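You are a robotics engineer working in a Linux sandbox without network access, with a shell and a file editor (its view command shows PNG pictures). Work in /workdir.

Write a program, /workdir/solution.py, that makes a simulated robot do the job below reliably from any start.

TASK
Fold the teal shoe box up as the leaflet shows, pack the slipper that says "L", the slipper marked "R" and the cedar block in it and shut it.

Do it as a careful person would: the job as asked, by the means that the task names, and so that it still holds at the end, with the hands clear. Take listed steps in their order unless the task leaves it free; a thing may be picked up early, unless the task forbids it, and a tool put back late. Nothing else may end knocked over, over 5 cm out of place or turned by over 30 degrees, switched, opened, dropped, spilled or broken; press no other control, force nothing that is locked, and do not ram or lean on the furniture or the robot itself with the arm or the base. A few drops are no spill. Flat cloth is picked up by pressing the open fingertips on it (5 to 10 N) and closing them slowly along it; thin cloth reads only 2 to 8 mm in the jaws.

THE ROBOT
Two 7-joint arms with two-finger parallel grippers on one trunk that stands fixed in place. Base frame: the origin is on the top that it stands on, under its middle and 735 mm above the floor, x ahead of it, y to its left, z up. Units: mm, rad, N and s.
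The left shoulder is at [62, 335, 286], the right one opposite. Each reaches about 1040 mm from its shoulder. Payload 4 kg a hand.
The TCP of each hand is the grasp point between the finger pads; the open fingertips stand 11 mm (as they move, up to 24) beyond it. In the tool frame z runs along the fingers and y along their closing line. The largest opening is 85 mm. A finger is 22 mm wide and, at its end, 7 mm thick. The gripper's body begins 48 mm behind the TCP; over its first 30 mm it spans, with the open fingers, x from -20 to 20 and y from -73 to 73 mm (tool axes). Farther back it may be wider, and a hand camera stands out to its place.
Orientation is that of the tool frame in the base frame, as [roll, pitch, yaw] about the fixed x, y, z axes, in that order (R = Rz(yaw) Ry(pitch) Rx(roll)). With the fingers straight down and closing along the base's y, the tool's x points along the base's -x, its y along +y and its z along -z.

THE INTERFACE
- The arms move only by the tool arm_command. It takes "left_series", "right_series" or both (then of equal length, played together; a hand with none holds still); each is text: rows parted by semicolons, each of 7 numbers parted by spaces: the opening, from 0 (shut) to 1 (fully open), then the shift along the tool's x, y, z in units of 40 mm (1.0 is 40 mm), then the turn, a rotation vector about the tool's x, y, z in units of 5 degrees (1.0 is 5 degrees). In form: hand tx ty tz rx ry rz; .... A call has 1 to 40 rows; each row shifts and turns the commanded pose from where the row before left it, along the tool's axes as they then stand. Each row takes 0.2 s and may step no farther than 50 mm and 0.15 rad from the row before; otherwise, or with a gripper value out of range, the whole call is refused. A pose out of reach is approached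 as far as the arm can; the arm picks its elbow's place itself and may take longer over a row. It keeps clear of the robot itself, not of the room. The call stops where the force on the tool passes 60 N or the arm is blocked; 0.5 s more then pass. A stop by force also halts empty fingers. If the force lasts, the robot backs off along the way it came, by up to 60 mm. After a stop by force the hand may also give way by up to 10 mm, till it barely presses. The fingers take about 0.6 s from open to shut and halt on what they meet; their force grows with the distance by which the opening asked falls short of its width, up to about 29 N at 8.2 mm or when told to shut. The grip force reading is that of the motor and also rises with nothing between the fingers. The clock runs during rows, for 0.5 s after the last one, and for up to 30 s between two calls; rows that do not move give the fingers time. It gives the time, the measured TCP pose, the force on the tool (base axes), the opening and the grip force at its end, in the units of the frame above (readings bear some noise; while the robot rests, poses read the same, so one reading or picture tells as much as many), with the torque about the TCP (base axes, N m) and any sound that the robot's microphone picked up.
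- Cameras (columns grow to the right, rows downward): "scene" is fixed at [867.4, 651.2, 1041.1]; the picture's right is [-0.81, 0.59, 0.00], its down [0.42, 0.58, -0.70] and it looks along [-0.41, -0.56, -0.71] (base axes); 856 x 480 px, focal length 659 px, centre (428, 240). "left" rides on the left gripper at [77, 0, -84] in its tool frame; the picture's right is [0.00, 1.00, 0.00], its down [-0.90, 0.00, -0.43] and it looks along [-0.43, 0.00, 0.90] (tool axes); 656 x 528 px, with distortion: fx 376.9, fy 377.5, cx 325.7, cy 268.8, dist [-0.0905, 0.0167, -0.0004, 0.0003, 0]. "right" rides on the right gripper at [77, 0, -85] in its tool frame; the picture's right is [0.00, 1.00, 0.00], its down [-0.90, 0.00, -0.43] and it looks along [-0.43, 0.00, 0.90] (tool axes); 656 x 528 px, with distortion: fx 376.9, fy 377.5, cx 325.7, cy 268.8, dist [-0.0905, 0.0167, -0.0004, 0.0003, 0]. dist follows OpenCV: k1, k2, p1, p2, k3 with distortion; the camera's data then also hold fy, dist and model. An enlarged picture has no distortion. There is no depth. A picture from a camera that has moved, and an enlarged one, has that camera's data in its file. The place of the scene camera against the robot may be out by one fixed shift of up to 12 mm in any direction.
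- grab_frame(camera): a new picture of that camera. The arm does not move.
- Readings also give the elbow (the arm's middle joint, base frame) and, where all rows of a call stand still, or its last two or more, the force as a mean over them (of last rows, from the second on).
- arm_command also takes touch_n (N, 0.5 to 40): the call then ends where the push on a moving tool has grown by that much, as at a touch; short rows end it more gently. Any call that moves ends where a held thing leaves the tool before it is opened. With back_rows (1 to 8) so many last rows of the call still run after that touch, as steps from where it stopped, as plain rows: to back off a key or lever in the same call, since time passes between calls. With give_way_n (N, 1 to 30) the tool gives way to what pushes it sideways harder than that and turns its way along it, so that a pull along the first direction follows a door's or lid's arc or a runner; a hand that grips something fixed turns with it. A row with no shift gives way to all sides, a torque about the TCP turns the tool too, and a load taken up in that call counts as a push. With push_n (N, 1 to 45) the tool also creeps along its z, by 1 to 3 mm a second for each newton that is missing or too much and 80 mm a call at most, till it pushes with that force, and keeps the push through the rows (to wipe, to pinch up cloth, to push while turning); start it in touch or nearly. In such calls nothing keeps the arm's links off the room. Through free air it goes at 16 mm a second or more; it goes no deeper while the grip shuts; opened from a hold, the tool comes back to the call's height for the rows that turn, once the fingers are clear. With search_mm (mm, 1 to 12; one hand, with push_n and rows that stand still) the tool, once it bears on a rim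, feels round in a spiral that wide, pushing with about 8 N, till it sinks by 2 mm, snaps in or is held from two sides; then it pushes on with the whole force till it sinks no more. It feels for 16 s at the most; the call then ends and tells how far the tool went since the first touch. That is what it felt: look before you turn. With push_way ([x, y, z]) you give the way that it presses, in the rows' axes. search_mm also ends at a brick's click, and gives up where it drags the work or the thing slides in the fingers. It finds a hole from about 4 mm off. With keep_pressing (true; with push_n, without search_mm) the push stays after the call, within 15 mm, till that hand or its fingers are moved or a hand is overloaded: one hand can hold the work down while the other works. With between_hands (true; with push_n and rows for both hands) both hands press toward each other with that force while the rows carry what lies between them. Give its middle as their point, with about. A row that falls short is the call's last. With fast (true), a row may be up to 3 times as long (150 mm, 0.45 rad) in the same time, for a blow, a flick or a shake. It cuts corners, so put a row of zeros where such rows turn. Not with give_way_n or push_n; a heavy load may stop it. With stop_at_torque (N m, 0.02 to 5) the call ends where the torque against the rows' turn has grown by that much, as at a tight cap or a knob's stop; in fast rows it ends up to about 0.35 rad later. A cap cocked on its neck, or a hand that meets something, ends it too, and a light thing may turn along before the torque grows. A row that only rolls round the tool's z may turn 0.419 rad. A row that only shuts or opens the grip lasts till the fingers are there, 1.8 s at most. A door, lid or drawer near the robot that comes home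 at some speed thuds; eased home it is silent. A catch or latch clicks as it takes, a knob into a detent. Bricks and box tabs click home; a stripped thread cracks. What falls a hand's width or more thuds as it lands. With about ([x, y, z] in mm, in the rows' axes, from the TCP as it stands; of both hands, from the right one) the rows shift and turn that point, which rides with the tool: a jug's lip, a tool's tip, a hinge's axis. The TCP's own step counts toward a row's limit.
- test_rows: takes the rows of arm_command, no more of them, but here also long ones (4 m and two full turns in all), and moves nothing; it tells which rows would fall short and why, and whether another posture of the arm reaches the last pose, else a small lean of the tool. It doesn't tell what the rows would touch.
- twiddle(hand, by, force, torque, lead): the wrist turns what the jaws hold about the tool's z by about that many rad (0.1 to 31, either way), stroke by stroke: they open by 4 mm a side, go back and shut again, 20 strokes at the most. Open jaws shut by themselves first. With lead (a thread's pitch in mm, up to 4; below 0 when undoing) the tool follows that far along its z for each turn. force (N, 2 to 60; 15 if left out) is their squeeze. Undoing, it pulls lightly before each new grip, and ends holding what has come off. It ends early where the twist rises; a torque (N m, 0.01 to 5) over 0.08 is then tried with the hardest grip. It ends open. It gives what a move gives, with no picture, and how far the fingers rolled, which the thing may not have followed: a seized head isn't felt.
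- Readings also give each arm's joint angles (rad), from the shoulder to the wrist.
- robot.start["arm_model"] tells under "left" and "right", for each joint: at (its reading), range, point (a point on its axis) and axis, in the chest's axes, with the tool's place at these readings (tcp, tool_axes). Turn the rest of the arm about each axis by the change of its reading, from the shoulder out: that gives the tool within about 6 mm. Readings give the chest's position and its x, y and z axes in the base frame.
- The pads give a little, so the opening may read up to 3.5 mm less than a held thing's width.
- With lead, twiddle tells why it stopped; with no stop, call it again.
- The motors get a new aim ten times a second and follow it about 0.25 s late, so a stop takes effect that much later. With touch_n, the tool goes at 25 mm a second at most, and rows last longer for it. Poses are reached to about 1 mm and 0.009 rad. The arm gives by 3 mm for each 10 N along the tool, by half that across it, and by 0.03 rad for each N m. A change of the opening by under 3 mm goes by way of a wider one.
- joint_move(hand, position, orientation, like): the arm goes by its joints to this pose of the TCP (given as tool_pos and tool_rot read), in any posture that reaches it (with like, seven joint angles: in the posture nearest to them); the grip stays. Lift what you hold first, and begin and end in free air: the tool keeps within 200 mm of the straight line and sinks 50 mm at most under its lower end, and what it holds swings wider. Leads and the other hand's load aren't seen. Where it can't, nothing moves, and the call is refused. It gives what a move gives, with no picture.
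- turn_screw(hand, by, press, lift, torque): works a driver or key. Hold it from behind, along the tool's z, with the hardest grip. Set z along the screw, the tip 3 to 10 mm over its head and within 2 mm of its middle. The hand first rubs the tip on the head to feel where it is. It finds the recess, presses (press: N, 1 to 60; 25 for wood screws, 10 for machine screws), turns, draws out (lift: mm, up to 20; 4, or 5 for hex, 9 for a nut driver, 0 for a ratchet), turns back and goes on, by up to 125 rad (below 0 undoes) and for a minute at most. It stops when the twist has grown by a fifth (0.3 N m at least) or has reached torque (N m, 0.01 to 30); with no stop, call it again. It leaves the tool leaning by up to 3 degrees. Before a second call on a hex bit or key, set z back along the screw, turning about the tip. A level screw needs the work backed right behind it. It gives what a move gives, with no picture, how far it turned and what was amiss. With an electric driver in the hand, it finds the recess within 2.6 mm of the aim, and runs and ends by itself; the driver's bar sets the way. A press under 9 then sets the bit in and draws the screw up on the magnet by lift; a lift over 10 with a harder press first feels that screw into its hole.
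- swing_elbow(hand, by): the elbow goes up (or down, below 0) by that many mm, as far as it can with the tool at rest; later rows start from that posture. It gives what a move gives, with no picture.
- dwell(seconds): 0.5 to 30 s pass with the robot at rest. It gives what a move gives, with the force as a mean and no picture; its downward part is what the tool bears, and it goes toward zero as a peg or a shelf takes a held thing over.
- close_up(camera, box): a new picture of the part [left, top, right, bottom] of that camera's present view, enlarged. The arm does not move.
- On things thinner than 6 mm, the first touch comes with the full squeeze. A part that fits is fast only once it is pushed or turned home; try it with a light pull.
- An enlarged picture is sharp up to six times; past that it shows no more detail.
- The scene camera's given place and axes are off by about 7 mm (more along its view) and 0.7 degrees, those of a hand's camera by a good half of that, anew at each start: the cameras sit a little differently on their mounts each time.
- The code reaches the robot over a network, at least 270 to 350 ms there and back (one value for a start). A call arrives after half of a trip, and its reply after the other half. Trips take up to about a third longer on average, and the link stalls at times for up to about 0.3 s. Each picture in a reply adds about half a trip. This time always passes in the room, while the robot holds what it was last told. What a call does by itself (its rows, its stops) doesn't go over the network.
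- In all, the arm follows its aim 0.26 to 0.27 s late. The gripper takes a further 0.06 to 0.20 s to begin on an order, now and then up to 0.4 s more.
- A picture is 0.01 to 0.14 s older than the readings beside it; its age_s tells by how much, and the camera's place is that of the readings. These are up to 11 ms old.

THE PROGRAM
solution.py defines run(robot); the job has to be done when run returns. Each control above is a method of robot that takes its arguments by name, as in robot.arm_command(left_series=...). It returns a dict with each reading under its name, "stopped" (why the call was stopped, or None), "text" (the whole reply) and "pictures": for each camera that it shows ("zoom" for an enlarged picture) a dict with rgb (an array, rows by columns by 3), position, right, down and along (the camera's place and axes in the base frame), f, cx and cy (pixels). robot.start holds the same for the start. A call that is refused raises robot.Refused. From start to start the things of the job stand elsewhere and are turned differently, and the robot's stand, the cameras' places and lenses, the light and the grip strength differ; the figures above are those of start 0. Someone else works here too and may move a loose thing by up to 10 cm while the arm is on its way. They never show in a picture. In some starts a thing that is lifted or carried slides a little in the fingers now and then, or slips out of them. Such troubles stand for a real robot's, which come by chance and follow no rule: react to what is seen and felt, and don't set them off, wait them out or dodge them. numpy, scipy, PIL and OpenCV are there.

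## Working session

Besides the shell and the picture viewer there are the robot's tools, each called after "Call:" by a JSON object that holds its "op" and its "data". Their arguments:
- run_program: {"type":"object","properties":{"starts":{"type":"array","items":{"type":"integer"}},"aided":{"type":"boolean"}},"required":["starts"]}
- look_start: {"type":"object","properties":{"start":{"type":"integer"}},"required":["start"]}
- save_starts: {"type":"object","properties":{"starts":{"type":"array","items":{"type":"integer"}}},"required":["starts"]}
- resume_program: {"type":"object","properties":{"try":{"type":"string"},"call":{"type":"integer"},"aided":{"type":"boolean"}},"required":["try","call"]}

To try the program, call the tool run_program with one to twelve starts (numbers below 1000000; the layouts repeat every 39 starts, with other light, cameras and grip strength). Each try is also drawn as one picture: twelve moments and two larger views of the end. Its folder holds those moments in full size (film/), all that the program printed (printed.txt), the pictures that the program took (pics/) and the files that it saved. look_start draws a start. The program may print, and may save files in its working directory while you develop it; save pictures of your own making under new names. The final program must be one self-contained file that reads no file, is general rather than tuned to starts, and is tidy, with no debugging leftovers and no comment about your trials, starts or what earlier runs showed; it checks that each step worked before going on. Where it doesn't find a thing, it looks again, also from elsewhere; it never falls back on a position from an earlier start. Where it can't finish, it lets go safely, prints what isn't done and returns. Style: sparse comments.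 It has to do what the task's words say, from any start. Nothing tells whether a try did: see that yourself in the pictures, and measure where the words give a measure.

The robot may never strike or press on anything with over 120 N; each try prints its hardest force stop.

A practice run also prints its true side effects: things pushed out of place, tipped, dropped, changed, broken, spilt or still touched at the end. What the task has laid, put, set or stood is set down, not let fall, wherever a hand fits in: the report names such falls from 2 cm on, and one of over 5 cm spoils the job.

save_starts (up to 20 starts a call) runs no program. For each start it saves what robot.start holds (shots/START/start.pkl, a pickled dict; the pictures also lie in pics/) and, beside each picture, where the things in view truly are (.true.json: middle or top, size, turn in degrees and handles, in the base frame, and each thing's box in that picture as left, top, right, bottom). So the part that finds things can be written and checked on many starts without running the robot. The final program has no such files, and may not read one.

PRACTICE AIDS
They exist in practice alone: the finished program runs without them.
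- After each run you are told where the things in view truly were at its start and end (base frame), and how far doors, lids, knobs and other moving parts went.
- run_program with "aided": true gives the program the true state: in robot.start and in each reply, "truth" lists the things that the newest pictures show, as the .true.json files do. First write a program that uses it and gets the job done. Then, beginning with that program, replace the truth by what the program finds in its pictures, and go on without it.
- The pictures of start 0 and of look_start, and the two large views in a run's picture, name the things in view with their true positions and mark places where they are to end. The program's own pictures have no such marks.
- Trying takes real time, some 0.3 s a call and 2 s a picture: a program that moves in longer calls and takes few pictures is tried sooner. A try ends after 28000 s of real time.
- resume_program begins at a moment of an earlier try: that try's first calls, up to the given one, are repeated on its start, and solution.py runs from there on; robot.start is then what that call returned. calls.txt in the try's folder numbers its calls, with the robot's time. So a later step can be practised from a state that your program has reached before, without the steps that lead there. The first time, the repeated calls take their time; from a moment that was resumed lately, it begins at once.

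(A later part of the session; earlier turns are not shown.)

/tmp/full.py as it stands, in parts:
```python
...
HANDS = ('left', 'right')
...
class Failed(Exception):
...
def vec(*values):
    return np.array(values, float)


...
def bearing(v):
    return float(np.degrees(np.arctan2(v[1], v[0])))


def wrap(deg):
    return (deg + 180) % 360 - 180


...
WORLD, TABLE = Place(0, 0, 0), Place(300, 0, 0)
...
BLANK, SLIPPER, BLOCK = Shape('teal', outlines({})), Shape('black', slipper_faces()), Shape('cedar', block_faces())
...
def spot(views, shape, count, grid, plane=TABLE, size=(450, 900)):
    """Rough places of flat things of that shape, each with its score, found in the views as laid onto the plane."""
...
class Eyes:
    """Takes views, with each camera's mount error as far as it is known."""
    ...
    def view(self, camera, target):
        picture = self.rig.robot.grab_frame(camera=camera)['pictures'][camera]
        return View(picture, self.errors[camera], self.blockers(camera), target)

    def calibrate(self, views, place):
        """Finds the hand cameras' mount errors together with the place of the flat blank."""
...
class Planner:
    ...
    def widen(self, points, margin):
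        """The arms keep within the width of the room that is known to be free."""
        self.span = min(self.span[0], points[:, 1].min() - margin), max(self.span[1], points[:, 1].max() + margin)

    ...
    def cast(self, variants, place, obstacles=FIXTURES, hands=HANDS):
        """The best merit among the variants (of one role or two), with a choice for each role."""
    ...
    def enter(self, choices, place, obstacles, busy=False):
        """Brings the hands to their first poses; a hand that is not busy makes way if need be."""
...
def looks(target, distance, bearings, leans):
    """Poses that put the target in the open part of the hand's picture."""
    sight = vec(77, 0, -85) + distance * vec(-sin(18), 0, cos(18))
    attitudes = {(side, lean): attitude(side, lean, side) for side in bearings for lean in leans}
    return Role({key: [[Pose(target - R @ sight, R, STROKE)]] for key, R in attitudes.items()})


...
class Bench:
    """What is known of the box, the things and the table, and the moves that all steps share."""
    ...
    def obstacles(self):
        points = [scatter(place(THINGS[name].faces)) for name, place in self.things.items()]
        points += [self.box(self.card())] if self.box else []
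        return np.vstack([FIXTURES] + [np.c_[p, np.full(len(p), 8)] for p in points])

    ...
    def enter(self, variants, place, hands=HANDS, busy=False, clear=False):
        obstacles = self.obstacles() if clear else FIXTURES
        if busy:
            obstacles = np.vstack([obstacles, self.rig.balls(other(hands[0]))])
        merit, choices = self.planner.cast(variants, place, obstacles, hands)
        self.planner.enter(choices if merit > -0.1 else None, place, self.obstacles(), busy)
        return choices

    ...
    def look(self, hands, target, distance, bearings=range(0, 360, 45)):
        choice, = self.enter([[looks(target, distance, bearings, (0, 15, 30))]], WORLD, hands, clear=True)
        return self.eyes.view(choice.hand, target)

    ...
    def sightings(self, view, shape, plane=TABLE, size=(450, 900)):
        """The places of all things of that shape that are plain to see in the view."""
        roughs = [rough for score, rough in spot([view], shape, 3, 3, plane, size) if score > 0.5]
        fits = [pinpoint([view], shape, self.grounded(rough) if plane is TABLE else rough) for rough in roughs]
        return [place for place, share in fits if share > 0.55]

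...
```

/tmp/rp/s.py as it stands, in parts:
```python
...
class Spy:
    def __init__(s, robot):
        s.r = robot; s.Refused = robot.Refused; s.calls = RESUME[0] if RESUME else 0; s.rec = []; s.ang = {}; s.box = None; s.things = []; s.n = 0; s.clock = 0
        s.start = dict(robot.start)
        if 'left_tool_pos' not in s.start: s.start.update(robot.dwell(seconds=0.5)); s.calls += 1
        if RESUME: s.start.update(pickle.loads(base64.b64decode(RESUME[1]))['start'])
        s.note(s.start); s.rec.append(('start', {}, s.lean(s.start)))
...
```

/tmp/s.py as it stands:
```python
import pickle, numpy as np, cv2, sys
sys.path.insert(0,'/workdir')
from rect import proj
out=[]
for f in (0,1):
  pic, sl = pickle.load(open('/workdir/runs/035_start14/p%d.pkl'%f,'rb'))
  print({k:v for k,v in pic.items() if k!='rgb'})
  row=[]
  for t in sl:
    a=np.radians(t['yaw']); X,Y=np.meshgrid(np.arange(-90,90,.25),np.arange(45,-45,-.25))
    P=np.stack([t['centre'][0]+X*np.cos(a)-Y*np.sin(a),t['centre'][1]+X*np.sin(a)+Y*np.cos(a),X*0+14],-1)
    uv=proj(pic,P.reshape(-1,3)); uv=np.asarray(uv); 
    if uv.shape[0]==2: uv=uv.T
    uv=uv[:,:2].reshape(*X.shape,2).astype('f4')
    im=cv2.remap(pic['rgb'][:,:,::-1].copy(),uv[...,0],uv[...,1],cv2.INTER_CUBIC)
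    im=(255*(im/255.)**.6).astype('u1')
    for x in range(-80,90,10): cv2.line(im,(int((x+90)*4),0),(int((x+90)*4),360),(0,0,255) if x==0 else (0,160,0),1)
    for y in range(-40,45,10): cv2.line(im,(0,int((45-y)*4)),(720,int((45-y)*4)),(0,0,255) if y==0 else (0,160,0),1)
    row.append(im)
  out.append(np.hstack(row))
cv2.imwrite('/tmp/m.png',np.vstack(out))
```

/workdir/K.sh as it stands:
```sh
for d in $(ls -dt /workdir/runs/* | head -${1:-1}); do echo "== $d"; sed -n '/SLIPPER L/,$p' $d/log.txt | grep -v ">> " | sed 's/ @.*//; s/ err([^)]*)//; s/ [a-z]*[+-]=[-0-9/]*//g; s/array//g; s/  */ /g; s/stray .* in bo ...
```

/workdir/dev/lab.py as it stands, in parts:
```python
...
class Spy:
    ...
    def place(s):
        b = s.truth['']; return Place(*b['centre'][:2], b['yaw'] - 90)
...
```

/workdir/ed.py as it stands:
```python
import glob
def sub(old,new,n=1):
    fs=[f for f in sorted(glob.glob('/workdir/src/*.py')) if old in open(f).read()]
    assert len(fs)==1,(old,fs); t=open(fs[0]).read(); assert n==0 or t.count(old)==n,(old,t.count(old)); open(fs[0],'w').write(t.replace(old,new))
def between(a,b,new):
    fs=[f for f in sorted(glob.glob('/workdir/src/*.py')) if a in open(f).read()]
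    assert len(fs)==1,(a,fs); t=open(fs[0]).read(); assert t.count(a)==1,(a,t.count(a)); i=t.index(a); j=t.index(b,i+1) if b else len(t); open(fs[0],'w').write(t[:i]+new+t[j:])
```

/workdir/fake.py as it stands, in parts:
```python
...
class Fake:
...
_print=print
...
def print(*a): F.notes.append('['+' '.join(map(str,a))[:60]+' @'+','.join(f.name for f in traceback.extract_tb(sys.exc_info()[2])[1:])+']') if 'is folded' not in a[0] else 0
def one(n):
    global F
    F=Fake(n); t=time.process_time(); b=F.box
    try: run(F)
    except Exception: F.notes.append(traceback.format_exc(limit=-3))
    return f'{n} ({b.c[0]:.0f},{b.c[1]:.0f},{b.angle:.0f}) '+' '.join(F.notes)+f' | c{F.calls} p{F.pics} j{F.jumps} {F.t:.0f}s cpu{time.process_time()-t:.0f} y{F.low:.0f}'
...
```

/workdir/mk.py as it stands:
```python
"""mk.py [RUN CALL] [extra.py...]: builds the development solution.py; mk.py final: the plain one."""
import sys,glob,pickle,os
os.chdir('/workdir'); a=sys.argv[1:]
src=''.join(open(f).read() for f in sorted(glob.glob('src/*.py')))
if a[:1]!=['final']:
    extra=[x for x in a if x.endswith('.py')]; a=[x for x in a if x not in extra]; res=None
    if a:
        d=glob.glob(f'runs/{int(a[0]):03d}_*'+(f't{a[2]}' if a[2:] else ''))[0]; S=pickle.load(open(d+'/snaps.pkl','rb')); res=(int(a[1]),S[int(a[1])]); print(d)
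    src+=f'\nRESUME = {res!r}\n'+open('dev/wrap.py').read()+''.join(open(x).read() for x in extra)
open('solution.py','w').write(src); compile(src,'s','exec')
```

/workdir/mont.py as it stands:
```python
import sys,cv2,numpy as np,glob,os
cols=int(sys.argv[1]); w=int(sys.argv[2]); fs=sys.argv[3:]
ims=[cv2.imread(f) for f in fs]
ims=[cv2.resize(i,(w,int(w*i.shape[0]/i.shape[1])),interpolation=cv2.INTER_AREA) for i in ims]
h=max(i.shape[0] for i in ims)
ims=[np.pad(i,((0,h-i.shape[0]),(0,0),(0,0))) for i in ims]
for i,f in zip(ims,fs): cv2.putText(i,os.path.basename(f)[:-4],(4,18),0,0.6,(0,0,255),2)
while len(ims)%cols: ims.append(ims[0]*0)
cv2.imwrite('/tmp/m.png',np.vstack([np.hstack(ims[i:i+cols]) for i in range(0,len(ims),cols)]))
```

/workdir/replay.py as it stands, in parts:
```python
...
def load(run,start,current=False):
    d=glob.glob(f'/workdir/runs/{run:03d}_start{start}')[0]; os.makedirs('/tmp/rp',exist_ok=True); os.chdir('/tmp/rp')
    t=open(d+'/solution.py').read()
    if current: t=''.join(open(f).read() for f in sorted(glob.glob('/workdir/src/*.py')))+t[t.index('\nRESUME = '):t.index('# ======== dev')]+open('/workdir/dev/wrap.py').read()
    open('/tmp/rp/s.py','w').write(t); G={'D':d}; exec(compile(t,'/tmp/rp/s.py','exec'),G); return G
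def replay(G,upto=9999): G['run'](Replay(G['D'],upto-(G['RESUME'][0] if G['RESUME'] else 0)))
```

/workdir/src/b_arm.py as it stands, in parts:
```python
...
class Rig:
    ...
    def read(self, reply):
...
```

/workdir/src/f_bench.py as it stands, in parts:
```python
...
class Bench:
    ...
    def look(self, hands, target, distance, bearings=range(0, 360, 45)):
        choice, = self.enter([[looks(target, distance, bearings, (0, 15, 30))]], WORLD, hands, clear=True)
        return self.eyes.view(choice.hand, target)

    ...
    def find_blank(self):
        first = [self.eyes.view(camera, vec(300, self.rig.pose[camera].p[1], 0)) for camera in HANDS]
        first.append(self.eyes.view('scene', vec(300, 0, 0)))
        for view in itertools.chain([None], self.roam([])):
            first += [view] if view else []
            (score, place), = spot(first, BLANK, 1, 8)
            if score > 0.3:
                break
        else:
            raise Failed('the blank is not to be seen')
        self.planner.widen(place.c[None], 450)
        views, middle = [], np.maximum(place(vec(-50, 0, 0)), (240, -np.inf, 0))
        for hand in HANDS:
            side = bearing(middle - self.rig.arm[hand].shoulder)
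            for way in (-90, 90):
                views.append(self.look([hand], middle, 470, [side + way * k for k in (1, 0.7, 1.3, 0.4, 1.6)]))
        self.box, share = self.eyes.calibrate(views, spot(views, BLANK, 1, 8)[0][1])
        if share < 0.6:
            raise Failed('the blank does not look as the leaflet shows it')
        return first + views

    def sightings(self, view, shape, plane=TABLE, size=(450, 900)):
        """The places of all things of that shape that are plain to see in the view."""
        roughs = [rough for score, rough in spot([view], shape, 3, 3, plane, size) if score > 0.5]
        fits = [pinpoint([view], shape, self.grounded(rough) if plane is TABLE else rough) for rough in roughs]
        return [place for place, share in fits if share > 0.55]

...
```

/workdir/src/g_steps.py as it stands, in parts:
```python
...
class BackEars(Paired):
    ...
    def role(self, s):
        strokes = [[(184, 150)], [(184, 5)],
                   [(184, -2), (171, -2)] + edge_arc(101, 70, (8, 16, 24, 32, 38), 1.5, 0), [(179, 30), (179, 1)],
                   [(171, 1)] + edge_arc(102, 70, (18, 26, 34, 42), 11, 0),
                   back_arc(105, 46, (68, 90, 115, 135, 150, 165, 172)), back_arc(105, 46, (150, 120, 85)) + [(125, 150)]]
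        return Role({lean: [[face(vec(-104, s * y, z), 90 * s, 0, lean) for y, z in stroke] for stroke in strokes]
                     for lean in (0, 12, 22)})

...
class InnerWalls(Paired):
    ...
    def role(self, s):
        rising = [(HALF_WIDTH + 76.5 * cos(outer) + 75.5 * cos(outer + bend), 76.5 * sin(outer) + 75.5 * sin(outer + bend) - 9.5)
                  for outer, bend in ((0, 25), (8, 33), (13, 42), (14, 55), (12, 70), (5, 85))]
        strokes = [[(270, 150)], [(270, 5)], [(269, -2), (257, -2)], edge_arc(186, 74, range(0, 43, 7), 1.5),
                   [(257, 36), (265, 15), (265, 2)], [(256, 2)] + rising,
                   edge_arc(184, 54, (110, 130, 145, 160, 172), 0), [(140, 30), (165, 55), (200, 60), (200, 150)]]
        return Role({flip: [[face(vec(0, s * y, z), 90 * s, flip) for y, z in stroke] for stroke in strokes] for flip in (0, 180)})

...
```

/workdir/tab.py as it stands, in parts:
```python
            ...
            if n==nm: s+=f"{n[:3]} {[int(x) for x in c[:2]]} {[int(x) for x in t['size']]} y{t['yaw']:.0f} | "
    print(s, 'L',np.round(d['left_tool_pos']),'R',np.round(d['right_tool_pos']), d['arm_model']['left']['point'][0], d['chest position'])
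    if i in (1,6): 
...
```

```bash
cd /workdir; cat runs/073_start120/log.txt runs/073_start120/trace.txt | cut -c1-200; for s in 148 130 144 141; do echo "== $s"; grep "things" runs/073_start$s/log.txt | head -1; sed -n '/SLIPPER L/,/TUCK/p' runs/073_start$s/log.txt | sed 's/ err([^)]*)//; s/ [a-z]*[+-]=[-0-9/]*//g; s/array//g; s/  */ /g' | cut -c1-150; done; grep -H ">>\|REFUSED" runs/073_*/log.txt | grep -v "click, click$\|left the tool" | cut -c1-230; grep -H "[A-Z] [1-9]$" runs/073_*/log.txt | grep "s [A-Z]" | cut -c10-; grep -H "look s0.[0-7]" runs/073_*/log.txt | cut -c10-120
```

```text
#3 PRINT Stopped, as it is out of reach. Not done: turning the blank, front wall, back ears, front ears, inner side walls, outer side walls, back and side walls, slipper L, slipper R, cedar block, tuc
#7 end 7s cpu 0
   enter []
== PRINT Stopped, as it is out of reach. Not done: turning the blank, front wall, back ears, front ears, inner side walls, outer side walls, back and side walls, slipper L, slipper R, cedar block, tuc
4 3s arm_c withdraw,grip l [437.6 141.5 253. ] g85.3 F[0.1 0.2 0.5]  
5 4s arm_c withdraw l [437.6 141.5 253. ] g85.3 F[ 0.6 -1.2  0.5]  
6 6s arm_c withdraw,grip r [ 466.5 -278.9  306.5] g85.3 F[0.2 0.3 0.3]  
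7 7s arm_c withdraw r [ 466.5 -278.9  306.5] g85.3 F[-0.1 -0.9  0.3]  
== end 7s cpu 0
== 148
#15 things L(192,147,81.1) R(285,133,80.1) k(257,275,-183.7)
#228 552s SLIPPER L 
#244 look s0.89 (310,-152,10.6) in 4253 0
#244 586s SLIPPER R 
#249 PRINT slipper R: a hand met something on its way down @act:1656,pick:1690,lower:889
#258 look s0.96 (312,-151,10.7) in 4260 0
#262 things R(222,143,84.2) k(255,275,-184.1)
#262 SHIFT to (325,-165,-5.0)
#274 look s0.97 (323,-164,-4.9) front=86 in 4146 0
#274 660s SLIPPER R 1
#290 look s0.95 (324,-164,-4.8) in 9088 0
#299 stray R(352,-169,-97.3) k(255,275,-184.1) in box [27.5 -2.9 2.4] tilt 2 []
#299 720s CEDAR BLOCK 
#315 look s0.97 (325,-164,-4.8) in 8521 1431
#315 757s TUCK FLAP 
== 130
#14 things L(272,176,107.9) R(360,205,109.2) k(271,319,-156.9)
#213 522s SLIPPER L 
#229 look s0.91 (371,-148,0.6) in 4065 0
#229 558s SLIPPER R 
#236 >> act stopped in row 14 (left hand): the held thing left the tool; the commanded pose is now the measured one
#236 PRINT slipper R: it slipped out of the fingers @act:1666
#243 look s0.95 (373,-149,0.5) front=86 in 4097 0
#252 stray R(371,198,153.8) k(271,319,-156.9) in box [ -0.1 346.3 8. ] tilt 0 []
#252 607s SLIPPER R 1
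#269 look s0.96 (373,-149,0.4) in 8792 0
#278 stray R(400,-150,-89.7) k(271,319,-156.9) in box [26.9 -1.7 4. ] tilt 1 []
#278 668s CEDAR BLOCK 
#294 look s0.96 (374,-148,0.4) in 7919 1453
#294 705s TUCK FLAP 
== 144
#16 things L(327,270,172.7) R(337,364,171.3) k(196,332,-92.2)
#207 457s SLIPPER L 
#215 >> act stopped in row 12 (left hand): the held thing left the tool; the commanded pose is now the measured one
#215 PRINT slipper L: it slipped out of the fingers @act:1666
#222 look s0.94 (347,-89,10.2) in 0 0
#231 stray L(331,232,142.4) R(337,364,171.3) k(196,332,-92.2) in box [ 41.3 319. 8. ] tilt 0 []
#231 505s SLIPPER L 1
#246 look s0.96 (347,-90,10.2) in 4030 0
#255 stray L(319,-96,100.3) R(337,364,171.3) k(196,332,-92.2) in box [-28.8 -1. 2.2] tilt 2 []
#255 562s SLIPPER R 
#273 look s0.94 (347,-90,10.2) in 9017 0
#273 601s CEDAR BLOCK 
#289 look s0.95 (347,-89,10.3) in 7293 1477
#289 639s TUCK FLAP 
== 141
#16 things L(220,488,114.3) R(304,528,115.4) k(202,631,-150.7)
#220 510s SLIPPER L 
#235 look s0.93 (349,90,-9.3) in 4205 0
#235 542s SLIPPER R 
#252 look s0.93 (349,90,-9.4) flap=4 in 9466 0
#252 586s CEDAR BLOCK 
#258 PRINT cedar block: it is not between the fingers @act:1656,pick:1694
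#265 look s0.92 (348,91,-9.3) front=85 in 9565 0
#268 things k(271,556,-143.1)
#268 617s CEDAR BLOCK 1
#283 look s0.92 (352,90,-8.6) in 8304 1503
#292 stray k(320,53,-99.6) in box [-26.5 -41.3 11.9] tilt 3 []
#292 669s TUCK FLAP 
start130/log.txt:#252 607s SLIPPER R 1
start134/log.txt:#40 114s FRONT WALL 1
start141/log.txt:#268 617s CEDAR BLOCK 1
start144/log.txt:#231 505s SLIPPER L 1
start148/log.txt:#274 660s SLIPPER R 1
start153/log.txt:#37 96s TURNING THE BLANK 1
start153/log.txt:#62 163s TURNING THE BLANK 2
start155/log.txt:#39 103s FRONT WALL 1
start127/log.txt:#332   look s0.78 (331,-91,5.2) lid=93 flap=88 w+=90 w-=90
start148/log.txt:#384   look s0.77 (335,-124,5.2) lid=93 flap=88 w+=90 w-=90
start151/log.txt:#341   look s0.79 (335,-116,6.0) lid=93 flap=88 w+=90 w-=90
```

```bash
cd /workdir && cat > /tmp/a.py <<'E'
exec(open('/workdir/replay.py').read())
G=load(73,120)
P=G['Planner']; f=P.options
def g(self,hand,role,place,obst):
    o=f(self,hand,role,place,obst); print(hand,len(role),self.span,[(c.key,round(c.merit,2)) for c in o[:4]], list(role.values())[0][0][0].p); return o
P.options=g
replay(G); print(G['spy'].start['left_tool_pos'],G['spy'].start['right_tool_pos'])
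E
python3 /tmp/a.py
```

```text
left 15 (np.float64(-822.0), np.float64(435.0)) [((-215.43539526440264, 15), np.float64(-0.14)), ((-188.43539526440264, 30), np.float64(-0.5)), ((-215.43539526440264, 30), np.float64(-0.63))] [ 231.3 -393.7  362. ]
Stopped, as it is out of reach. Not done: turning the blank, front wall, back ears, front ears, inner side walls, outer side walls, back and side walls, slipper L, slipper R, cedar block, tuck flap, shutting the lid.
[437.6, 141.4, 264.0] [466.5, -279.0, 317.5]
```

```bash
cd /workdir && cat > /tmp/e.py <<'E'
exec(open('/workdir/ed.py').read())
sub('''        choice, = self.enter([[looks(target, distance, bearings, (0, 15, 30))]], WORLD, hands, clear=True)
''','''        """A view of the target, aimed as near to it as is in reach."""
        for share in (0, 0.12, 0.25, 0.4, 0.6):
            variants = [[looks(target + share * (TABLE.c - target), distance, bearings, (0, 15, 30))]]
            if self.planner.cast(variants, WORLD, self.obstacles(), hands)[0] > 0.03:
                break
        choice, = self.enter(variants, WORLD, hands, clear=True)
''')
between('''        self.planner.widen(place.c[None], 450)''','''    def sightings(''','''        self.planner.widen(np.clip(place.c[None], -250, 250), 450)
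        for distance in (470, 440, 490):
            views, middle = [], np.maximum(place(vec(-50, 0, 0)), (240, -np.inf, 0))
            for hand, way in itertools.product(HANDS, (-90, 90)):
                side = bearing(middle - self.rig.arm[hand].shoulder)
                with suppress(Failed):
                    views.append(self.look([hand], middle, distance, [side + way * k for k in (1, 0.7, 1.3, 0.4, 1.6)]))
            (_, place), = spot(views or first, BLANK, 1, 8)
            if len(views) == 4 and np.linalg.norm(place.c - middle) < 220:
                self.box, share = self.eyes.calibrate(views, place)
                if share > 0.75:
                    self.planner.widen(self.box.c[None], 450)
                    return first + views
        raise Failed('the blank does not look as the leaflet shows it')

''')
E
grep -h calibrated runs/06*/log.txt runs/07*/log.txt runs/05*/log.txt | awk '{print $3}' | sort | uniq -c; ls shots | wc -l
```

```text
      3 s0.96
     19 s0.97
     15 s0.98
     29 s0.99
     13 s1.00
39
```

Call:
{"op": "save_starts", "data": {"starts": [1014,1015,1016,1017,1018,1019,1020,1021,1022,1023,1024,1025,1026,1027,1028,1029,1030,1031,1032,1033]}}

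```text
shots/1014: start.pkl, pics/000_scene.true.json, pics/000_right.true.json, pics/000_left.true.json
shots/1015: start.pkl, pics/000_scene.true.json, pics/000_right.true.json, pics/000_left.true.json
shots/1016: start.pkl, pics/000_scene.true.json, pics/000_right.true.json, pics/000_left.true.json
shots/1017: start.pkl, pics/000_scene.true.json, pics/000_right.true.json, pics/000_left.true.json
shots/1018: start.pkl, pics/000_scene.true.json, pics/000_right.true.json, pics/000_left.true.json
shots/1019: start.pkl, pics/000_scene.true.json, pics/000_right.true.json, pics/000_left.true.json
shots/1020: start.pkl, pics/000_scene.true.json, pics/000_right.true.json, pics/000_left.true.json
shots/1021: start.pkl, pics/000_scene.true.json, pics/000_right.true.json, pics/000_left.true.json
shots/1022: start.pkl, pics/000_scene.true.json, pics/000_right.true.json, pics/000_left.true.json
shots/1023: start.pkl, pics/000_scene.true.json, pics/000_right.true.json, pics/000_left.true.json
shots/1024: start.pkl, pics/000_scene.true.json, pics/000_right.true.json, pics/000_left.true.json
shots/1025: start.pkl, pics/000_scene.true.json, pics/000_right.true.json, pics/000_left.true.json
shots/1026: start.pkl, pics/000_scene.true.json, pics/000_right.true.json, pics/000_left.true.json
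shots/1027: start.pkl, pics/000_scene.true.json, pics/000_right.true.json, pics/000_left.true.json
shots/1028: start.pkl, pics/000_scene.true.json, pics/000_right.true.json, pics/000_left.true.json
shots/1029: start.pkl, pics/000_scene.true.json, pics/000_right.true.json, pics/000_left.true.json
shots/1030: start.pkl, pics/000_scene.true.json, pics/000_right.true.json, pics/000_left.true.json
shots/1031: start.pkl, pics/000_scene.true.json, pics/000_right.true.json, pics/000_left.true.json
shots/1032: start.pkl, pics/000_scene.true.json, pics/000_right.true.json, pics/000_left.true.json
shots/1033: start.pkl, pics/000_scene.true.json, pics/000_right.true.json, pics/000_left.true.json
```

Call:
{"op": "save_starts", "data": {"starts": [1034,1035,1036,1037,1038,1039,1040,1041,1042,1043,1044,1045,1046,1047,1048,1049,1050,1051,1052,120]}}

```text
shots/1034: start.pkl, pics/000_scene.true.json, pics/000_right.true.json, pics/000_left.true.json
shots/1035: start.pkl, pics/000_scene.true.json, pics/000_right.true.json, pics/000_left.true.json
shots/1036: start.pkl, pics/000_scene.true.json, pics/000_right.true.json, pics/000_left.true.json
shots/1037: start.pkl, pics/000_scene.true.json, pics/000_right.true.json, pics/000_left.true.json
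shots/1038: start.pkl, pics/000_scene.true.json, pics/000_right.true.json, pics/000_left.true.json
shots/1039: start.pkl, pics/000_scene.true.json, pics/000_right.true.json, pics/000_left.true.json
shots/1040: start.pkl, pics/000_scene.true.json, pics/000_right.true.json, pics/000_left.true.json
shots/1041: start.pkl, pics/000_scene.true.json, pics/000_right.true.json, pics/000_left.true.json
shots/1042: start.pkl, pics/000_scene.true.json, pics/000_right.true.json, pics/000_left.true.json
shots/1043: start.pkl, pics/000_scene.true.json, pics/000_right.true.json, pics/000_left.true.json
shots/1044: start.pkl, pics/000_scene.true.json, pics/000_right.true.json, pics/000_left.true.json
shots/1045: start.pkl, pics/000_scene.true.json, pics/000_right.true.json, pics/000_left.true.json
shots/1046: start.pkl, pics/000_scene.true.json, pics/000_right.true.json, pics/000_left.true.json
shots/1047: start.pkl, pics/000_scene.true.json, pics/000_right.true.json, pics/000_left.true.json
shots/1048: start.pkl, pics/000_scene.true.json, pics/000_right.true.json, pics/000_left.true.json
shots/1049: start.pkl, pics/000_scene.true.json, pics/000_right.true.json, pics/000_left.true.json
shots/1050: start.pkl, pics/000_scene.true.json, pics/000_right.true.json, pics/000_left.true.json
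shots/1051: start.pkl, pics/000_scene.true.json, pics/000_right.true.json, pics/000_left.true.json
shots/1052: start.pkl, pics/000_scene.true.json, pics/000_right.true.json, pics/000_left.true.json
shots/120: start.pkl, pics/000_scene.true.json, pics/000_right.true.json, pics/000_left.true.json
```

```bash
cd /workdir && python3 - <<'E'
t=open('/tmp/e.py').read()
t=t.replace("""'''        self.planner.widen(np.clip(place.c[None], -250, 250), 450)
        for distance in (470, 440, 490):
""","""'''        span = self.planner.span
        for distance in (470, 440, 490):
            self.planner.widen(place.c[None], 450)
""").replace("""                    self.planner.widen(self.box.c[None], 450)
""","""                    self.planner.span = span
                    self.planner.widen(self.box.c[None], 450)
""")
exec(t)
E
cat > /tmp/g.py <<'E'
import sys; sys.argv=['x']; __name__='m'
exec(open('/workdir/fake.py').read())
class D(dict):
    def __missing__(s,k): return s[k%39]
EDGE=D(EDGE)
def glimpse(n):
    F=Fake(n); F.grab_frame=lambda camera:{'pictures':{camera:F.start['pictures'][camera]}}
    b=Bench(F)
    first=[b.eyes.view(c,vec(300,b.rig.pose[c].p[1],0)) for c in HANDS]+[b.eyes.view('scene',vec(300,0,0))]
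    (score,place),=spot(first,BLANK,1,8)
    return f'{n}:{score:.2f},{place.c[0]-F.box.c[0]:.0f},{place.c[1]-F.box.c[1]:.0f},{wrap(place.angle-F.box.angle):.0f}'
_print(' '.join(glimpse(n) for n in sorted(map(int,os.listdir('/workdir/shots')))))
E
python3 /tmp/g.py
```

```text
0:0.66,-1,-9,4 1:0.58,2,-11,-2 2:0.72,-4,-4,0 3:0.62,15,-5,1 4:0.76,2,0,-1 5:0.50,34,-66,-11 6:0.72,6,6,-1 7:0.65,-1,-15,-1 8:0.60,-1,23,3 9:0.47,-5,5,1 10:0.42,9,-45,1 11:0.63,-7,-13,0 12:0.52,4,6,-3 13:0.59,9,-14,3 14:0.75,2,-11,-1 15:0.64,1,-6,1 16:0.51,-83,50,100 17:0.66,12,6,1 18:0.45,-49,8,1 19:0.74,4,-5,-1 20:0.64,28,-18,-1 21:0.55,15,-20,-1 22:0.75,0,-7,-2 23:0.80,3,3,3 24:0.70,-4,8,2 25:0.77,5,-24,-1 26:0.72,-4,-17,-2 27:0.55,12,-6,6 28:0.72,4,-14,3 29:0.62,-13,19,2 30:0.51,-48,-12,2 31:0.81,1,-2,2 32:0.60,-2,17,-1 33:0.61,-12,-12,-2 34:0.75,7,-18,2 35:0.47,1,2,-3 36:0.52,-8,-24,2 37:0.75,1,-8,0 38:0.66,-5,-2,2 120:0.49,-9,-61,1 1014:0.53,-1,-1,4 1015:0.60,-6,-19,-2 1016:0.64,36,20,0 1017:0.63,-1,-5,1 1018:0.73,10,8,-1 1019:0.79,10,6,1 1020:0.51,30,70,-1 1021:0.61,-17,-23,-1 1022:0.68,-9,15,3 1023:0.49,19,13,-5 1024:0.59,1,-13,1 1025:0.57,1,-5,0 1026:0.42,-28,-58,-3 1027:0.52,1,2,-3 1028:0.83,10,-3,-1 1029:0.69,17,-14,1 1030:0.63,-11,9,-2 1031:0.74,12,14,1 1032:0.59,-1,-16,1 1033:0.64,28,-5,-1 1034:0.78,-12,-18,-1 1035:0.75,-1,-4,-1 1036:0.55,8,1,-2 1037:0.50,-13,-29,-3 1038:0.67,4,-24,2 1039:0.80,-3,-8,-1 1040:0.75,12,-1,-2 1041:0.58,4,-6,0 1042:0.62,12,-14,3 1043:0.69,11,3,2 1044:0.41,40,-44,-16 1045:0.82,-7,-2,2 1046:0.69,-2,9,-1 1047:0.72,4,12,-2 1048:0.73,-9,-2,2 1049:0.62,17,2,3 1050:0.56,8,-8,2 1051:0.62,17,0,0 1052:0.71,11,6,2
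```

```bash
cd /workdir && cat > /tmp/g.py <<'E'
import sys; sys.argv=['x']; __name__='m'
exec(open('/workdir/fake.py').read()); __name__='__main__'
class D(dict):
    def __missing__(s,k): return s[k%39]
EDGE=D(EDGE)
_g=Fake.grab_frame
Fake.grab_frame=lambda s,camera: _g(s,camera) if s.calls else {'pictures':{camera:s.start['pictures'][camera]}}
def stop(b): raise SystemExit
Bench.feel_edge=stop
_cal=Eyes.calibrate
def cal(e,v,p):
    o=_cal(e,v,p); F.notes.append('c%.2f'%o[1]); return o
Eyes.calibrate=cal
def two(n):
    try: return one(n)
    except SystemExit: return f'{n} '+' '.join(F.notes)
import multiprocessing
with multiprocessing.Pool(2) as p:
    _print(' | '.join(p.imap(two,sorted(map(int,os.listdir('/workdir/shots'))))))
E
time python3 /tmp/g.py | sed 's/ c1.00 err0.[0-9] fw0.[23][0-9]//g'
```

```text
0 | 1 | 2 | 3 | 4 | 5 | 6 | 7 | 8 | 9 | 10 c1.00 err0.1 fw0.18 | 11 | 12 | 13 | 14 | 15 | 16 | 17 | 18 c1.00 err0.2 fw0.11 | 19 | 20 | 21 | 22 | 23 | 24 | 25 | 26 | 27 | 28 | 29 | 30 | 31 | 32 | 33 | 34 | 35 | 36 c1.00 err0.1 turn(202,66,-110) c1.00 turn(276,79,-50) c1.00 turn(302,137,0) c1.00 fw0.29 | 37 | 38 | 120 | 1014 | 1015 | 1016 | 1017 | 1018 | 1019 | 1020 | 1021 | 1022 | 1023 | 1024 c1.00 err0.1 fw0.18 | 1025 | 1026 | 1027 | 1028 | 1029 | 1030 (365,-221,20) c1.00 [Stopped, as not all things to be packed are to be seen. Not  @g,survey,find_things] | c14 p9 j0 54s cpu4 y0 | 1031 | 1032 c1.00 err0.2 fw0.11 | 1033 | 1034 | 1035 | 1036 | 1037 | 1038 | 1039 | 1040 | 1041 | 1042 | 1043 | 1044 | 1045 | 1046 | 1047 | 1048 | 1049 | 1050 c1.00 err0.2 turn(202,66,-110) c1.00 turn(276,79,-50) c1.00 turn(302,137,0) c1.00 fw0.29 | 1051 | 1052
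real	1m51.061s
user	3m27.841s
sys	0m9.992s
```

```bash
cd /workdir && python3 - <<'E'
import json,glob
for s in (1030,16):
    print(s,{(t['name'],tuple(t['centre'])) for f in glob.glob(f'shots/{s}/pics/*.true.json') for t in json.load(open(f))['things'] if t['name'] in('slipper','cedar block')})
E
python3 mont.py 2 640 shots/1030/pics/000_scene.png shots/1044/pics/000_scene.png runs/073_start148/v384_look.jpg runs/073_start127/v332_look.jpg
```

```text
1030 {('cedar block', (373.0, 281.0, 17.0)), ('slipper', (329.0, 144.0, 25.0))}
16 {('cedar block', (373.0, 280.0, 17.0)), ('slipper', (254.0, 200.0, 25.0)), ('slipper', (329.0, 144.0, 25.0))}
```

View /workdir/runs/073_start148/film.png

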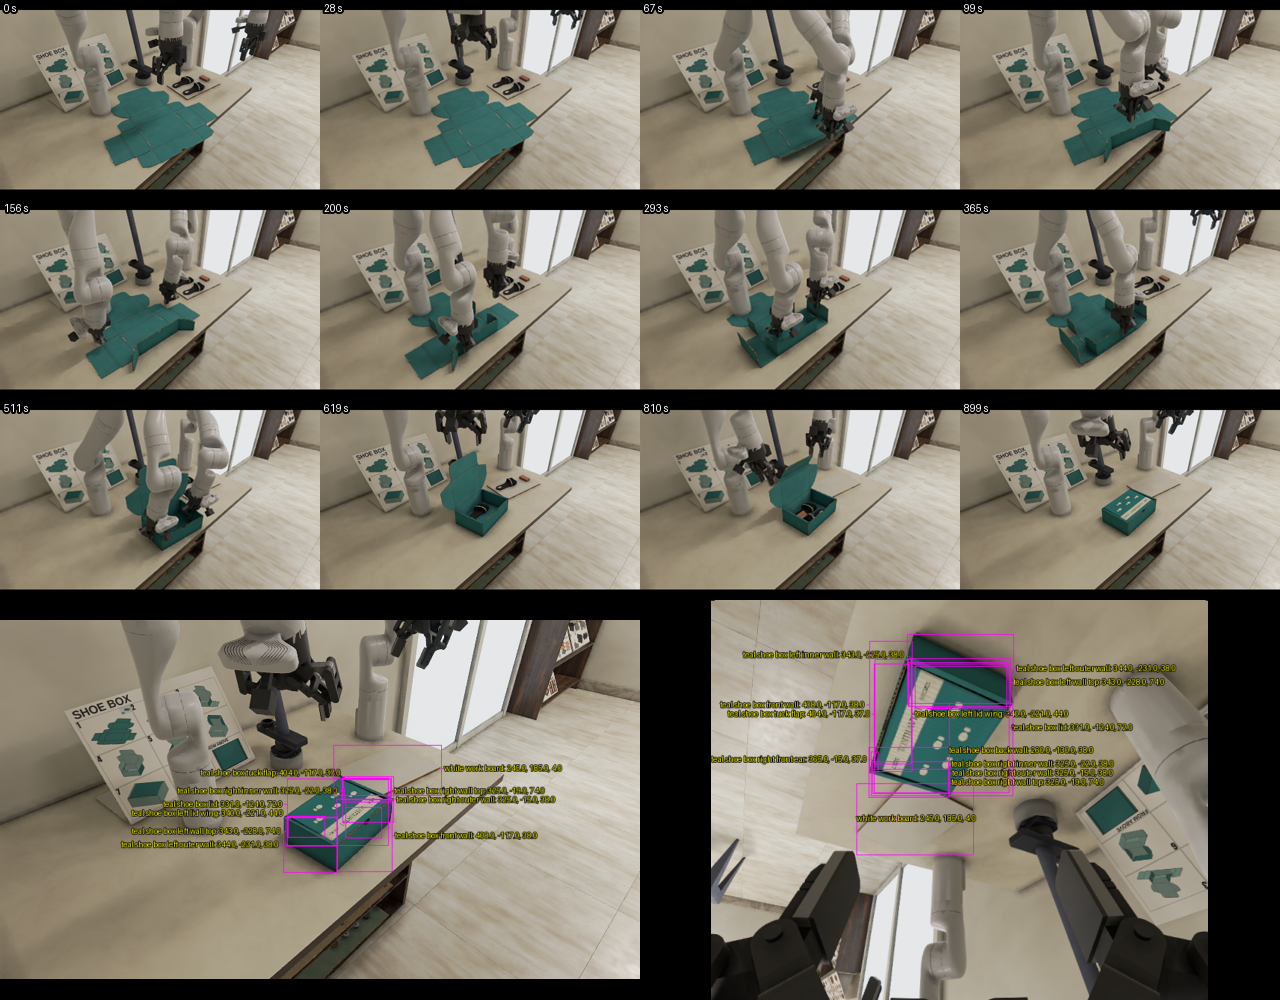

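```bash
cd /workdir && python3 mk.py final && (python3 -m pyflakes solution.py 2>&1 | head -5); python3 - <<'E'
import ast,re,collections
t=open('/workdir/solution.py').read(); T=ast.parse(t)
names=[n.name for n in ast.walk(T) if isinstance(n,(ast.FunctionDef,ast.ClassDef))]+[x.id for n in T.body if isinstance(n,ast.Assign) for x in ast.walk(n.targets[0]) if isinstance(x,ast.Name)]+[n.attr for n in ast.walk(T) if isinstance(n,ast.Attribute) and isinstance(n.ctx,ast.Store)]
print('unused',[n for n in set(names) if len(re.findall(r'\b'+n+r'\b',t))<2])
for f in ast.walk(T):
    if isinstance(f,ast.FunctionDef):
        st={x.id for x in ast.walk(f) if isinstance(x,ast.Name) and isinstance(x.ctx,ast.Store)}|{a.arg for a in f.args.args}; ld={x.id for x in ast.walk(f) if isinstance(x,ast.Name) and isinstance(x.ctx,ast.Load)}
        if st-ld-{'_','self'}: print(f.name,st-ld-{'_','self'})
print(max(map(len,t.split('\n'))),sum(len(l)>130 for l in t.split('\n')))
E
python3 mk.py
```

```text
python3.13: No module named pyflakes
unused ['__call__', 'FLAP_DEPTH', 'run']
needs {'place'}
needs {'place'}
138 7
```

Call:
{"op": "run_program", "data": {"starts": [120,156,157,158,160,161,163,164,165,167,168,172], "aided": false}}

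```text
start 120: the program ran to its end; ended at 761 s after 326 calls; force stops 0; side effects: none; picture: runs/076_start120/film.png
truly, at the start (base frame, mm): teal shoe box middle [355.0, -311.0, 2.0], turned 89.0 degrees; slipper middle [284.0, 202.0, 25.0], turned 93.0 degrees; teal shoe box inside top [351.0, -311.0, 3.0], turned 89.0 degrees; slipper middle [378.0, 205.0, 25.0], turned 90.0 degrees; cedar block middle [326.0, 338.0, 17.0], turned 6.0 degrees; white work board middle [329.0, 248.0, 4.0], turned 2.0 degrees; teal shoe box front wall middle [465.0, -313.0, 2.0], turned to 0.0 degrees (shut 90.0, open 0.0); teal shoe box right front ear middle [466.0, -174.0, 2.0], turned to -0.0 degrees (shut 90.0, open 0.0); teal shoe box right outer wall middle [357.0, -166.0, 2.0], turned to 0.0 degrees (shut 90.0, open 0.0); teal shoe box right inner wall middle [359.0, -87.0, 2.0], turned to 0.0 degrees (shut 90.0, open 0.0); teal shoe box left front ear middle [462.0, -451.0, 2.0], turned to -0.0 degrees (shut 90.0, open 0.0); teal shoe box right wall top middle [358.0, -126.0, 2.0], turned to 0.0 degrees (shut 90.0, open 0.0); teal shoe box left outer wall middle [352.0, -456.0, 2.0], turned to 0.0 degrees (shut 90.0, open 0.0); teal shoe box back wall middle [244.0, -309.0, 2.0], turned to -0.0 degrees (shut 90.0, open 0.0); teal shoe box right back ear middle [248.0, -170.0, 2.0], turned to 0.0 degrees (shut 90.0, open 0.0); teal shoe box left wall top middle [352.0, -496.0, 2.0], turned to 0.0 degrees (shut 90.0, open 0.0)
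truly, at the end (base frame, mm): teal shoe box right wall top middle [350.0, -17.0, 74.0], turned to 94.6 degrees (shut 90.0, open 0.0); teal shoe box left wall top middle [367.0, -227.0, 74.0], turned to 94.8 degrees (shut 90.0, open 0.0); teal shoe box right lid wing middle [348.0, -25.0, 44.0], turned to 88.2 degrees (shut 90.0, open 0.0); teal shoe box left lid wing middle [363.0, -219.0, 44.0], turned to 89.2 degrees (shut 90.0, open 0.0); teal shoe box left front ear middle [408.0, -224.0, 37.0], turned to 89.6 degrees (shut 90.0, open 0.0); teal shoe box right front ear middle [391.0, -14.0, 37.0], turned to 89.6 degrees (shut 90.0, open 0.0); teal shoe box right outer wall middle [350.0, -14.0, 38.0], turned to 89.7 degrees (shut 90.0, open 0.0); teal shoe box left outer wall middle [367.0, -230.0, 38.0], turned to 89.6 degrees (shut 90.0, open 0.0); teal shoe box right inner wall middle [351.0, -20.0, 38.0], turned to 85.8 degrees (shut 90.0, open 0.0); teal shoe box left inner wall middle [367.0, -223.0, 38.0], turned to 84.7 degrees (shut 90.0, open 0.0); teal shoe box lid middle [355.0, -122.0, 72.0], turned to 93.6 degrees (shut 90.0, open 0.0); teal shoe box front wall middle [433.0, -116.0, 38.0], turned to 89.4 degrees (shut 90.0, open 0.0); teal shoe box tuck flap middle [428.0, -117.0, 37.0], turned to 85.8 degrees (shut 90.0, open 0.0); teal shoe box back wall middle [284.0, -128.0, 38.0], turned to 88.2 degrees (shut 90.0, open 0.0); white work board middle [329.0, 248.0, 4.0], turned 2.0 degrees
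truly, parts that move: teal shoe box front wall turns from 90 (shut) to 0 (open) degrees: 0 at the start, 0 to 162.1 on the way, 89.4 at the end; teal shoe box right front ear turns from 90 (shut) to 0 (open) degrees: -0 at the start, -78.8 to 167.3 on the way, 89.6 at the end; teal shoe box right outer wall turns from 90 (shut) to 0 (open) degrees: 0 at the start, 0 to 90.3 on the way, 89.7 at the end; teal shoe box right inner wall turns from 90 (shut) to 0 (open) degrees: 0 at the start, 0 to 100 on the way, 85.8 at the end; teal shoe box left front ear turns from 90 (shut) to 0 (open) degrees: -0 at the start, -78.8 to 167.6 on the way, 89.6 at the end; teal shoe box right wall top turns from 90 (shut) to 0 (open) degrees: 0 at the start, 0 to 156.2 on the way, 94.6 at the end; teal shoe box left outer wall turns from 90 (shut) to 0 (open) degrees: 0 at the start, 0 to 89.9 on the way, 89.6 at the end; teal shoe box back wall turns from 90 (shut) to 0 (open) degrees: -0 at the start, -0.3 to 91.8 on the way, 88.2 at the end
The box is folded, packed and shut.

start 156: the program ran to its end; ended at 740 s after 325 calls; force stops 0; side effects: none; picture: runs/076_start156/film.png
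truly, at the start (base frame, mm): teal shoe box middle [363.0, -275.0, 2.0], turned 98.0 degrees; slipper middle [315.0, 255.0, 25.0], turned -58.0 degrees; teal shoe box inside top [359.0, -276.0, 3.0], turned 98.0 degrees; slipper middle [235.0, 206.0, 25.0], turned -61.0 degrees; cedar block middle [345.0, 115.0, 17.0], turned -145.0 degrees; teal shoe box front wall middle [472.0, -259.0, 2.0], turned to 0.0 degrees (shut 90.0, open 0.0); teal shoe box right front ear middle [450.0, -122.0, 2.0], turned to -0.0 degrees (shut 90.0, open 0.0); teal shoe box left front ear middle [491.0, -396.0, 2.0], turned to -0.0 degrees (shut 90.0, open 0.0); teal shoe box right outer wall middle [341.0, -132.0, 2.0], turned to 0.0 degrees (shut 90.0, open 0.0); white work board middle [298.0, 192.0, 4.0], turned -149.0 degrees; teal shoe box right inner wall middle [330.0, -53.0, 2.0], turned to 0.0 degrees (shut 90.0, open 0.0); teal shoe box left outer wall middle [384.0, -419.0, 2.0], turned to 0.0 degrees (shut 90.0, open 0.0); teal shoe box right wall top middle [336.0, -92.0, 2.0], turned to 0.0 degrees (shut 90.0, open 0.0); teal shoe box left wall top middle [390.0, -458.0, 2.0], turned to 0.0 degrees (shut 90.0, open 0.0); teal shoe box back wall middle [253.0, -291.0, 2.0], turned to -0.0 degrees (shut 90.0, open 0.0); teal shoe box right back ear middle [234.0, -154.0, 2.0], turned to 0.0 degrees (shut 90.0, open 0.0)
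truly, at the end (base frame, mm): teal shoe box right wall top middle [323.0, -59.0, 74.0], turned to 94.7 degrees (shut 90.0, open 0.0); teal shoe box left wall top middle [342.0, -268.0, 74.0], turned to 94.8 degrees (shut 90.0, open 0.0); teal shoe box right lid wing middle [321.0, -66.0, 44.0], turned to 88.5 degrees (shut 90.0, open 0.0); teal shoe box left lid wing middle [338.0, -261.0, 44.0], turned to 88.7 degrees (shut 90.0, open 0.0); teal shoe box right front ear middle [363.0, -55.0, 37.0], turned to 89.6 degrees (shut 90.0, open 0.0); teal shoe box left front ear middle [382.0, -265.0, 37.0], turned to 89.6 degrees (shut 90.0, open 0.0); teal shoe box right outer wall middle [323.0, -55.0, 38.0], turned to 89.7 degrees (shut 90.0, open 0.0); teal shoe box left outer wall middle [342.0, -272.0, 38.0], turned to 89.7 degrees (shut 90.0, open 0.0); teal shoe box right inner wall middle [323.0, -62.0, 38.0], turned to 85.4 degrees (shut 90.0, open 0.0); teal shoe box left inner wall middle [342.0, -265.0, 38.0], turned to 85.1 degrees (shut 90.0, open 0.0); teal shoe box lid middle [329.0, -164.0, 72.0], turned to 93.6 degrees (shut 90.0, open 0.0); teal shoe box front wall middle [406.0, -157.0, 38.0], turned to 89.8 degrees (shut 90.0, open 0.0); teal shoe box tuck flap middle [402.0, -157.0, 37.0], turned to 85.8 degrees (shut 90.0, open 0.0); teal shoe box back wall middle [258.0, -170.0, 38.0], turned to 88.2 degrees (shut 90.0, open 0.0); white work board middle [298.0, 192.0, 4.0], turned -149.0 degrees
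truly, parts that move: teal shoe box front wall turns from 90 (shut) to 0 (open) degrees: 0 at the start, 0 to 162.2 on the way, 89.8 at the end; teal shoe box right front ear turns from 90 (shut) to 0 (open) degrees: -0 at the start, -78.8 to 166.9 on the way, 89.6 at the end; teal shoe box left front ear turns from 90 (shut) to 0 (open) degrees: -0 at the start, -78.8 to 167.2 on the way, 89.6 at the end; teal shoe box right outer wall turns from 90 (shut) to 0 (open) degrees: 0 at the start, 0 to 90.3 on the way, 89.7 at the end; teal shoe box right inner wall turns from 90 (shut) to 0 (open) degrees: 0 at the start, 0 to 99.9 on the way, 85.4 at the end; teal shoe box left outer wall turns from 90 (shut) to 0 (open) degrees: 0 at the start, 0 to 90.2 on the way, 89.7 at the end; teal shoe box right wall top turns from 90 (shut) to 0 (open) degrees: 0 at the start, 0 to 156.1 on the way, 94.7 at the end; teal shoe box left wall top turns from 90 (shut) to 0 (open) degrees: 0 at the start, 0 to 156.5 on the way, 94.8 at the end
The box is folded, packed and shut.

start 157: the program ran to its end; ended at 766 s after 337 calls; force stops 0; side effects: none; picture: runs/076_start157/film.png
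truly, at the start (base frame, mm): teal shoe box middle [216.0, 119.0, 2.0], turned 122.0 degrees; slipper middle [240.0, 579.0, 25.0], turned -20.0 degrees; teal shoe box inside top [213.0, 117.0, 3.0], turned 122.0 degrees; slipper middle [206.0, 492.0, 25.0], turned -23.0 degrees; cedar block middle [349.0, 486.0, 17.0], turned -107.0 degrees; teal shoe box left front ear middle [382.0, 60.0, 2.0], turned to -0.0 degrees (shut 90.0, open 0.0); teal shoe box left wall top middle [315.0, -37.0, 2.0], turned to 0.0 degrees (shut 90.0, open 0.0); teal shoe box left outer wall middle [293.0, -4.0, 2.0], turned to 0.0 degrees (shut 90.0, open 0.0); teal shoe box left inner wall middle [336.0, -71.0, 2.0], turned to 0.0 degrees (shut 90.0, open 0.0); white work board middle [265.0, 519.0, 4.0], turned -111.0 degrees; teal shoe box front wall middle [310.0, 178.0, 2.0], turned to 0.0 degrees (shut 90.0, open 0.0); teal shoe box left back ear middle [198.0, -57.0, 2.0], turned to 0.0 degrees (shut 90.0, open 0.0); teal shoe box back wall middle [122.0, 60.0, 2.0], turned to -0.0 degrees (shut 90.0, open 0.0); teal shoe box left lid wing middle [95.0, -104.0, 2.0], turned to 0.0 degrees (shut 90.0, open 0.0); teal shoe box right front ear middle [235.0, 295.0, 2.0], turned to -0.0 degrees (shut 90.0, open 0.0); teal shoe box right outer wall middle [139.0, 242.0, 2.0], turned to 0.0 degrees (shut 90.0, open 0.0)
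truly, at the end (base frame, mm): teal shoe box right wall top middle [283.0, 41.0, 74.0], turned to 94.8 degrees (shut 90.0, open 0.0); teal shoe box right lid wing middle [280.0, 32.0, 44.0], turned to 89.2 degrees (shut 90.0, open 0.0); teal shoe box right outer wall middle [282.0, 44.0, 38.0], turned to 89.6 degrees (shut 90.0, open 0.0); teal shoe box right inner wall middle [283.0, 37.0, 38.0], turned to 84.7 degrees (shut 90.0, open 0.0); teal shoe box left wall top middle [319.0, -166.0, 74.0], turned to 94.8 degrees (shut 90.0, open 0.0); teal shoe box lid middle [296.0, -64.0, 72.0], turned to 94.2 degrees (shut 90.0, open 0.0); teal shoe box left lid wing middle [314.0, -159.0, 44.0], turned to 89.2 degrees (shut 90.0, open 0.0); teal shoe box front wall middle [374.0, -50.0, 38.0], turned to 89.5 degrees (shut 90.0, open 0.0); teal shoe box tuck flap middle [369.0, -51.0, 37.0], turned to 85.2 degrees (shut 90.0, open 0.0); teal shoe box left inner wall middle [319.0, -163.0, 38.0], turned to 84.7 degrees (shut 90.0, open 0.0); teal shoe box left outer wall middle [320.0, -170.0, 38.0], turned to 89.6 degrees (shut 90.0, open 0.0); teal shoe box left front ear middle [359.0, -159.0, 37.0], turned to 89.6 degrees (shut 90.0, open 0.0); teal shoe box back wall middle [227.0, -76.0, 38.0], turned to 87.6 degrees (shut 90.0, open 0.0)
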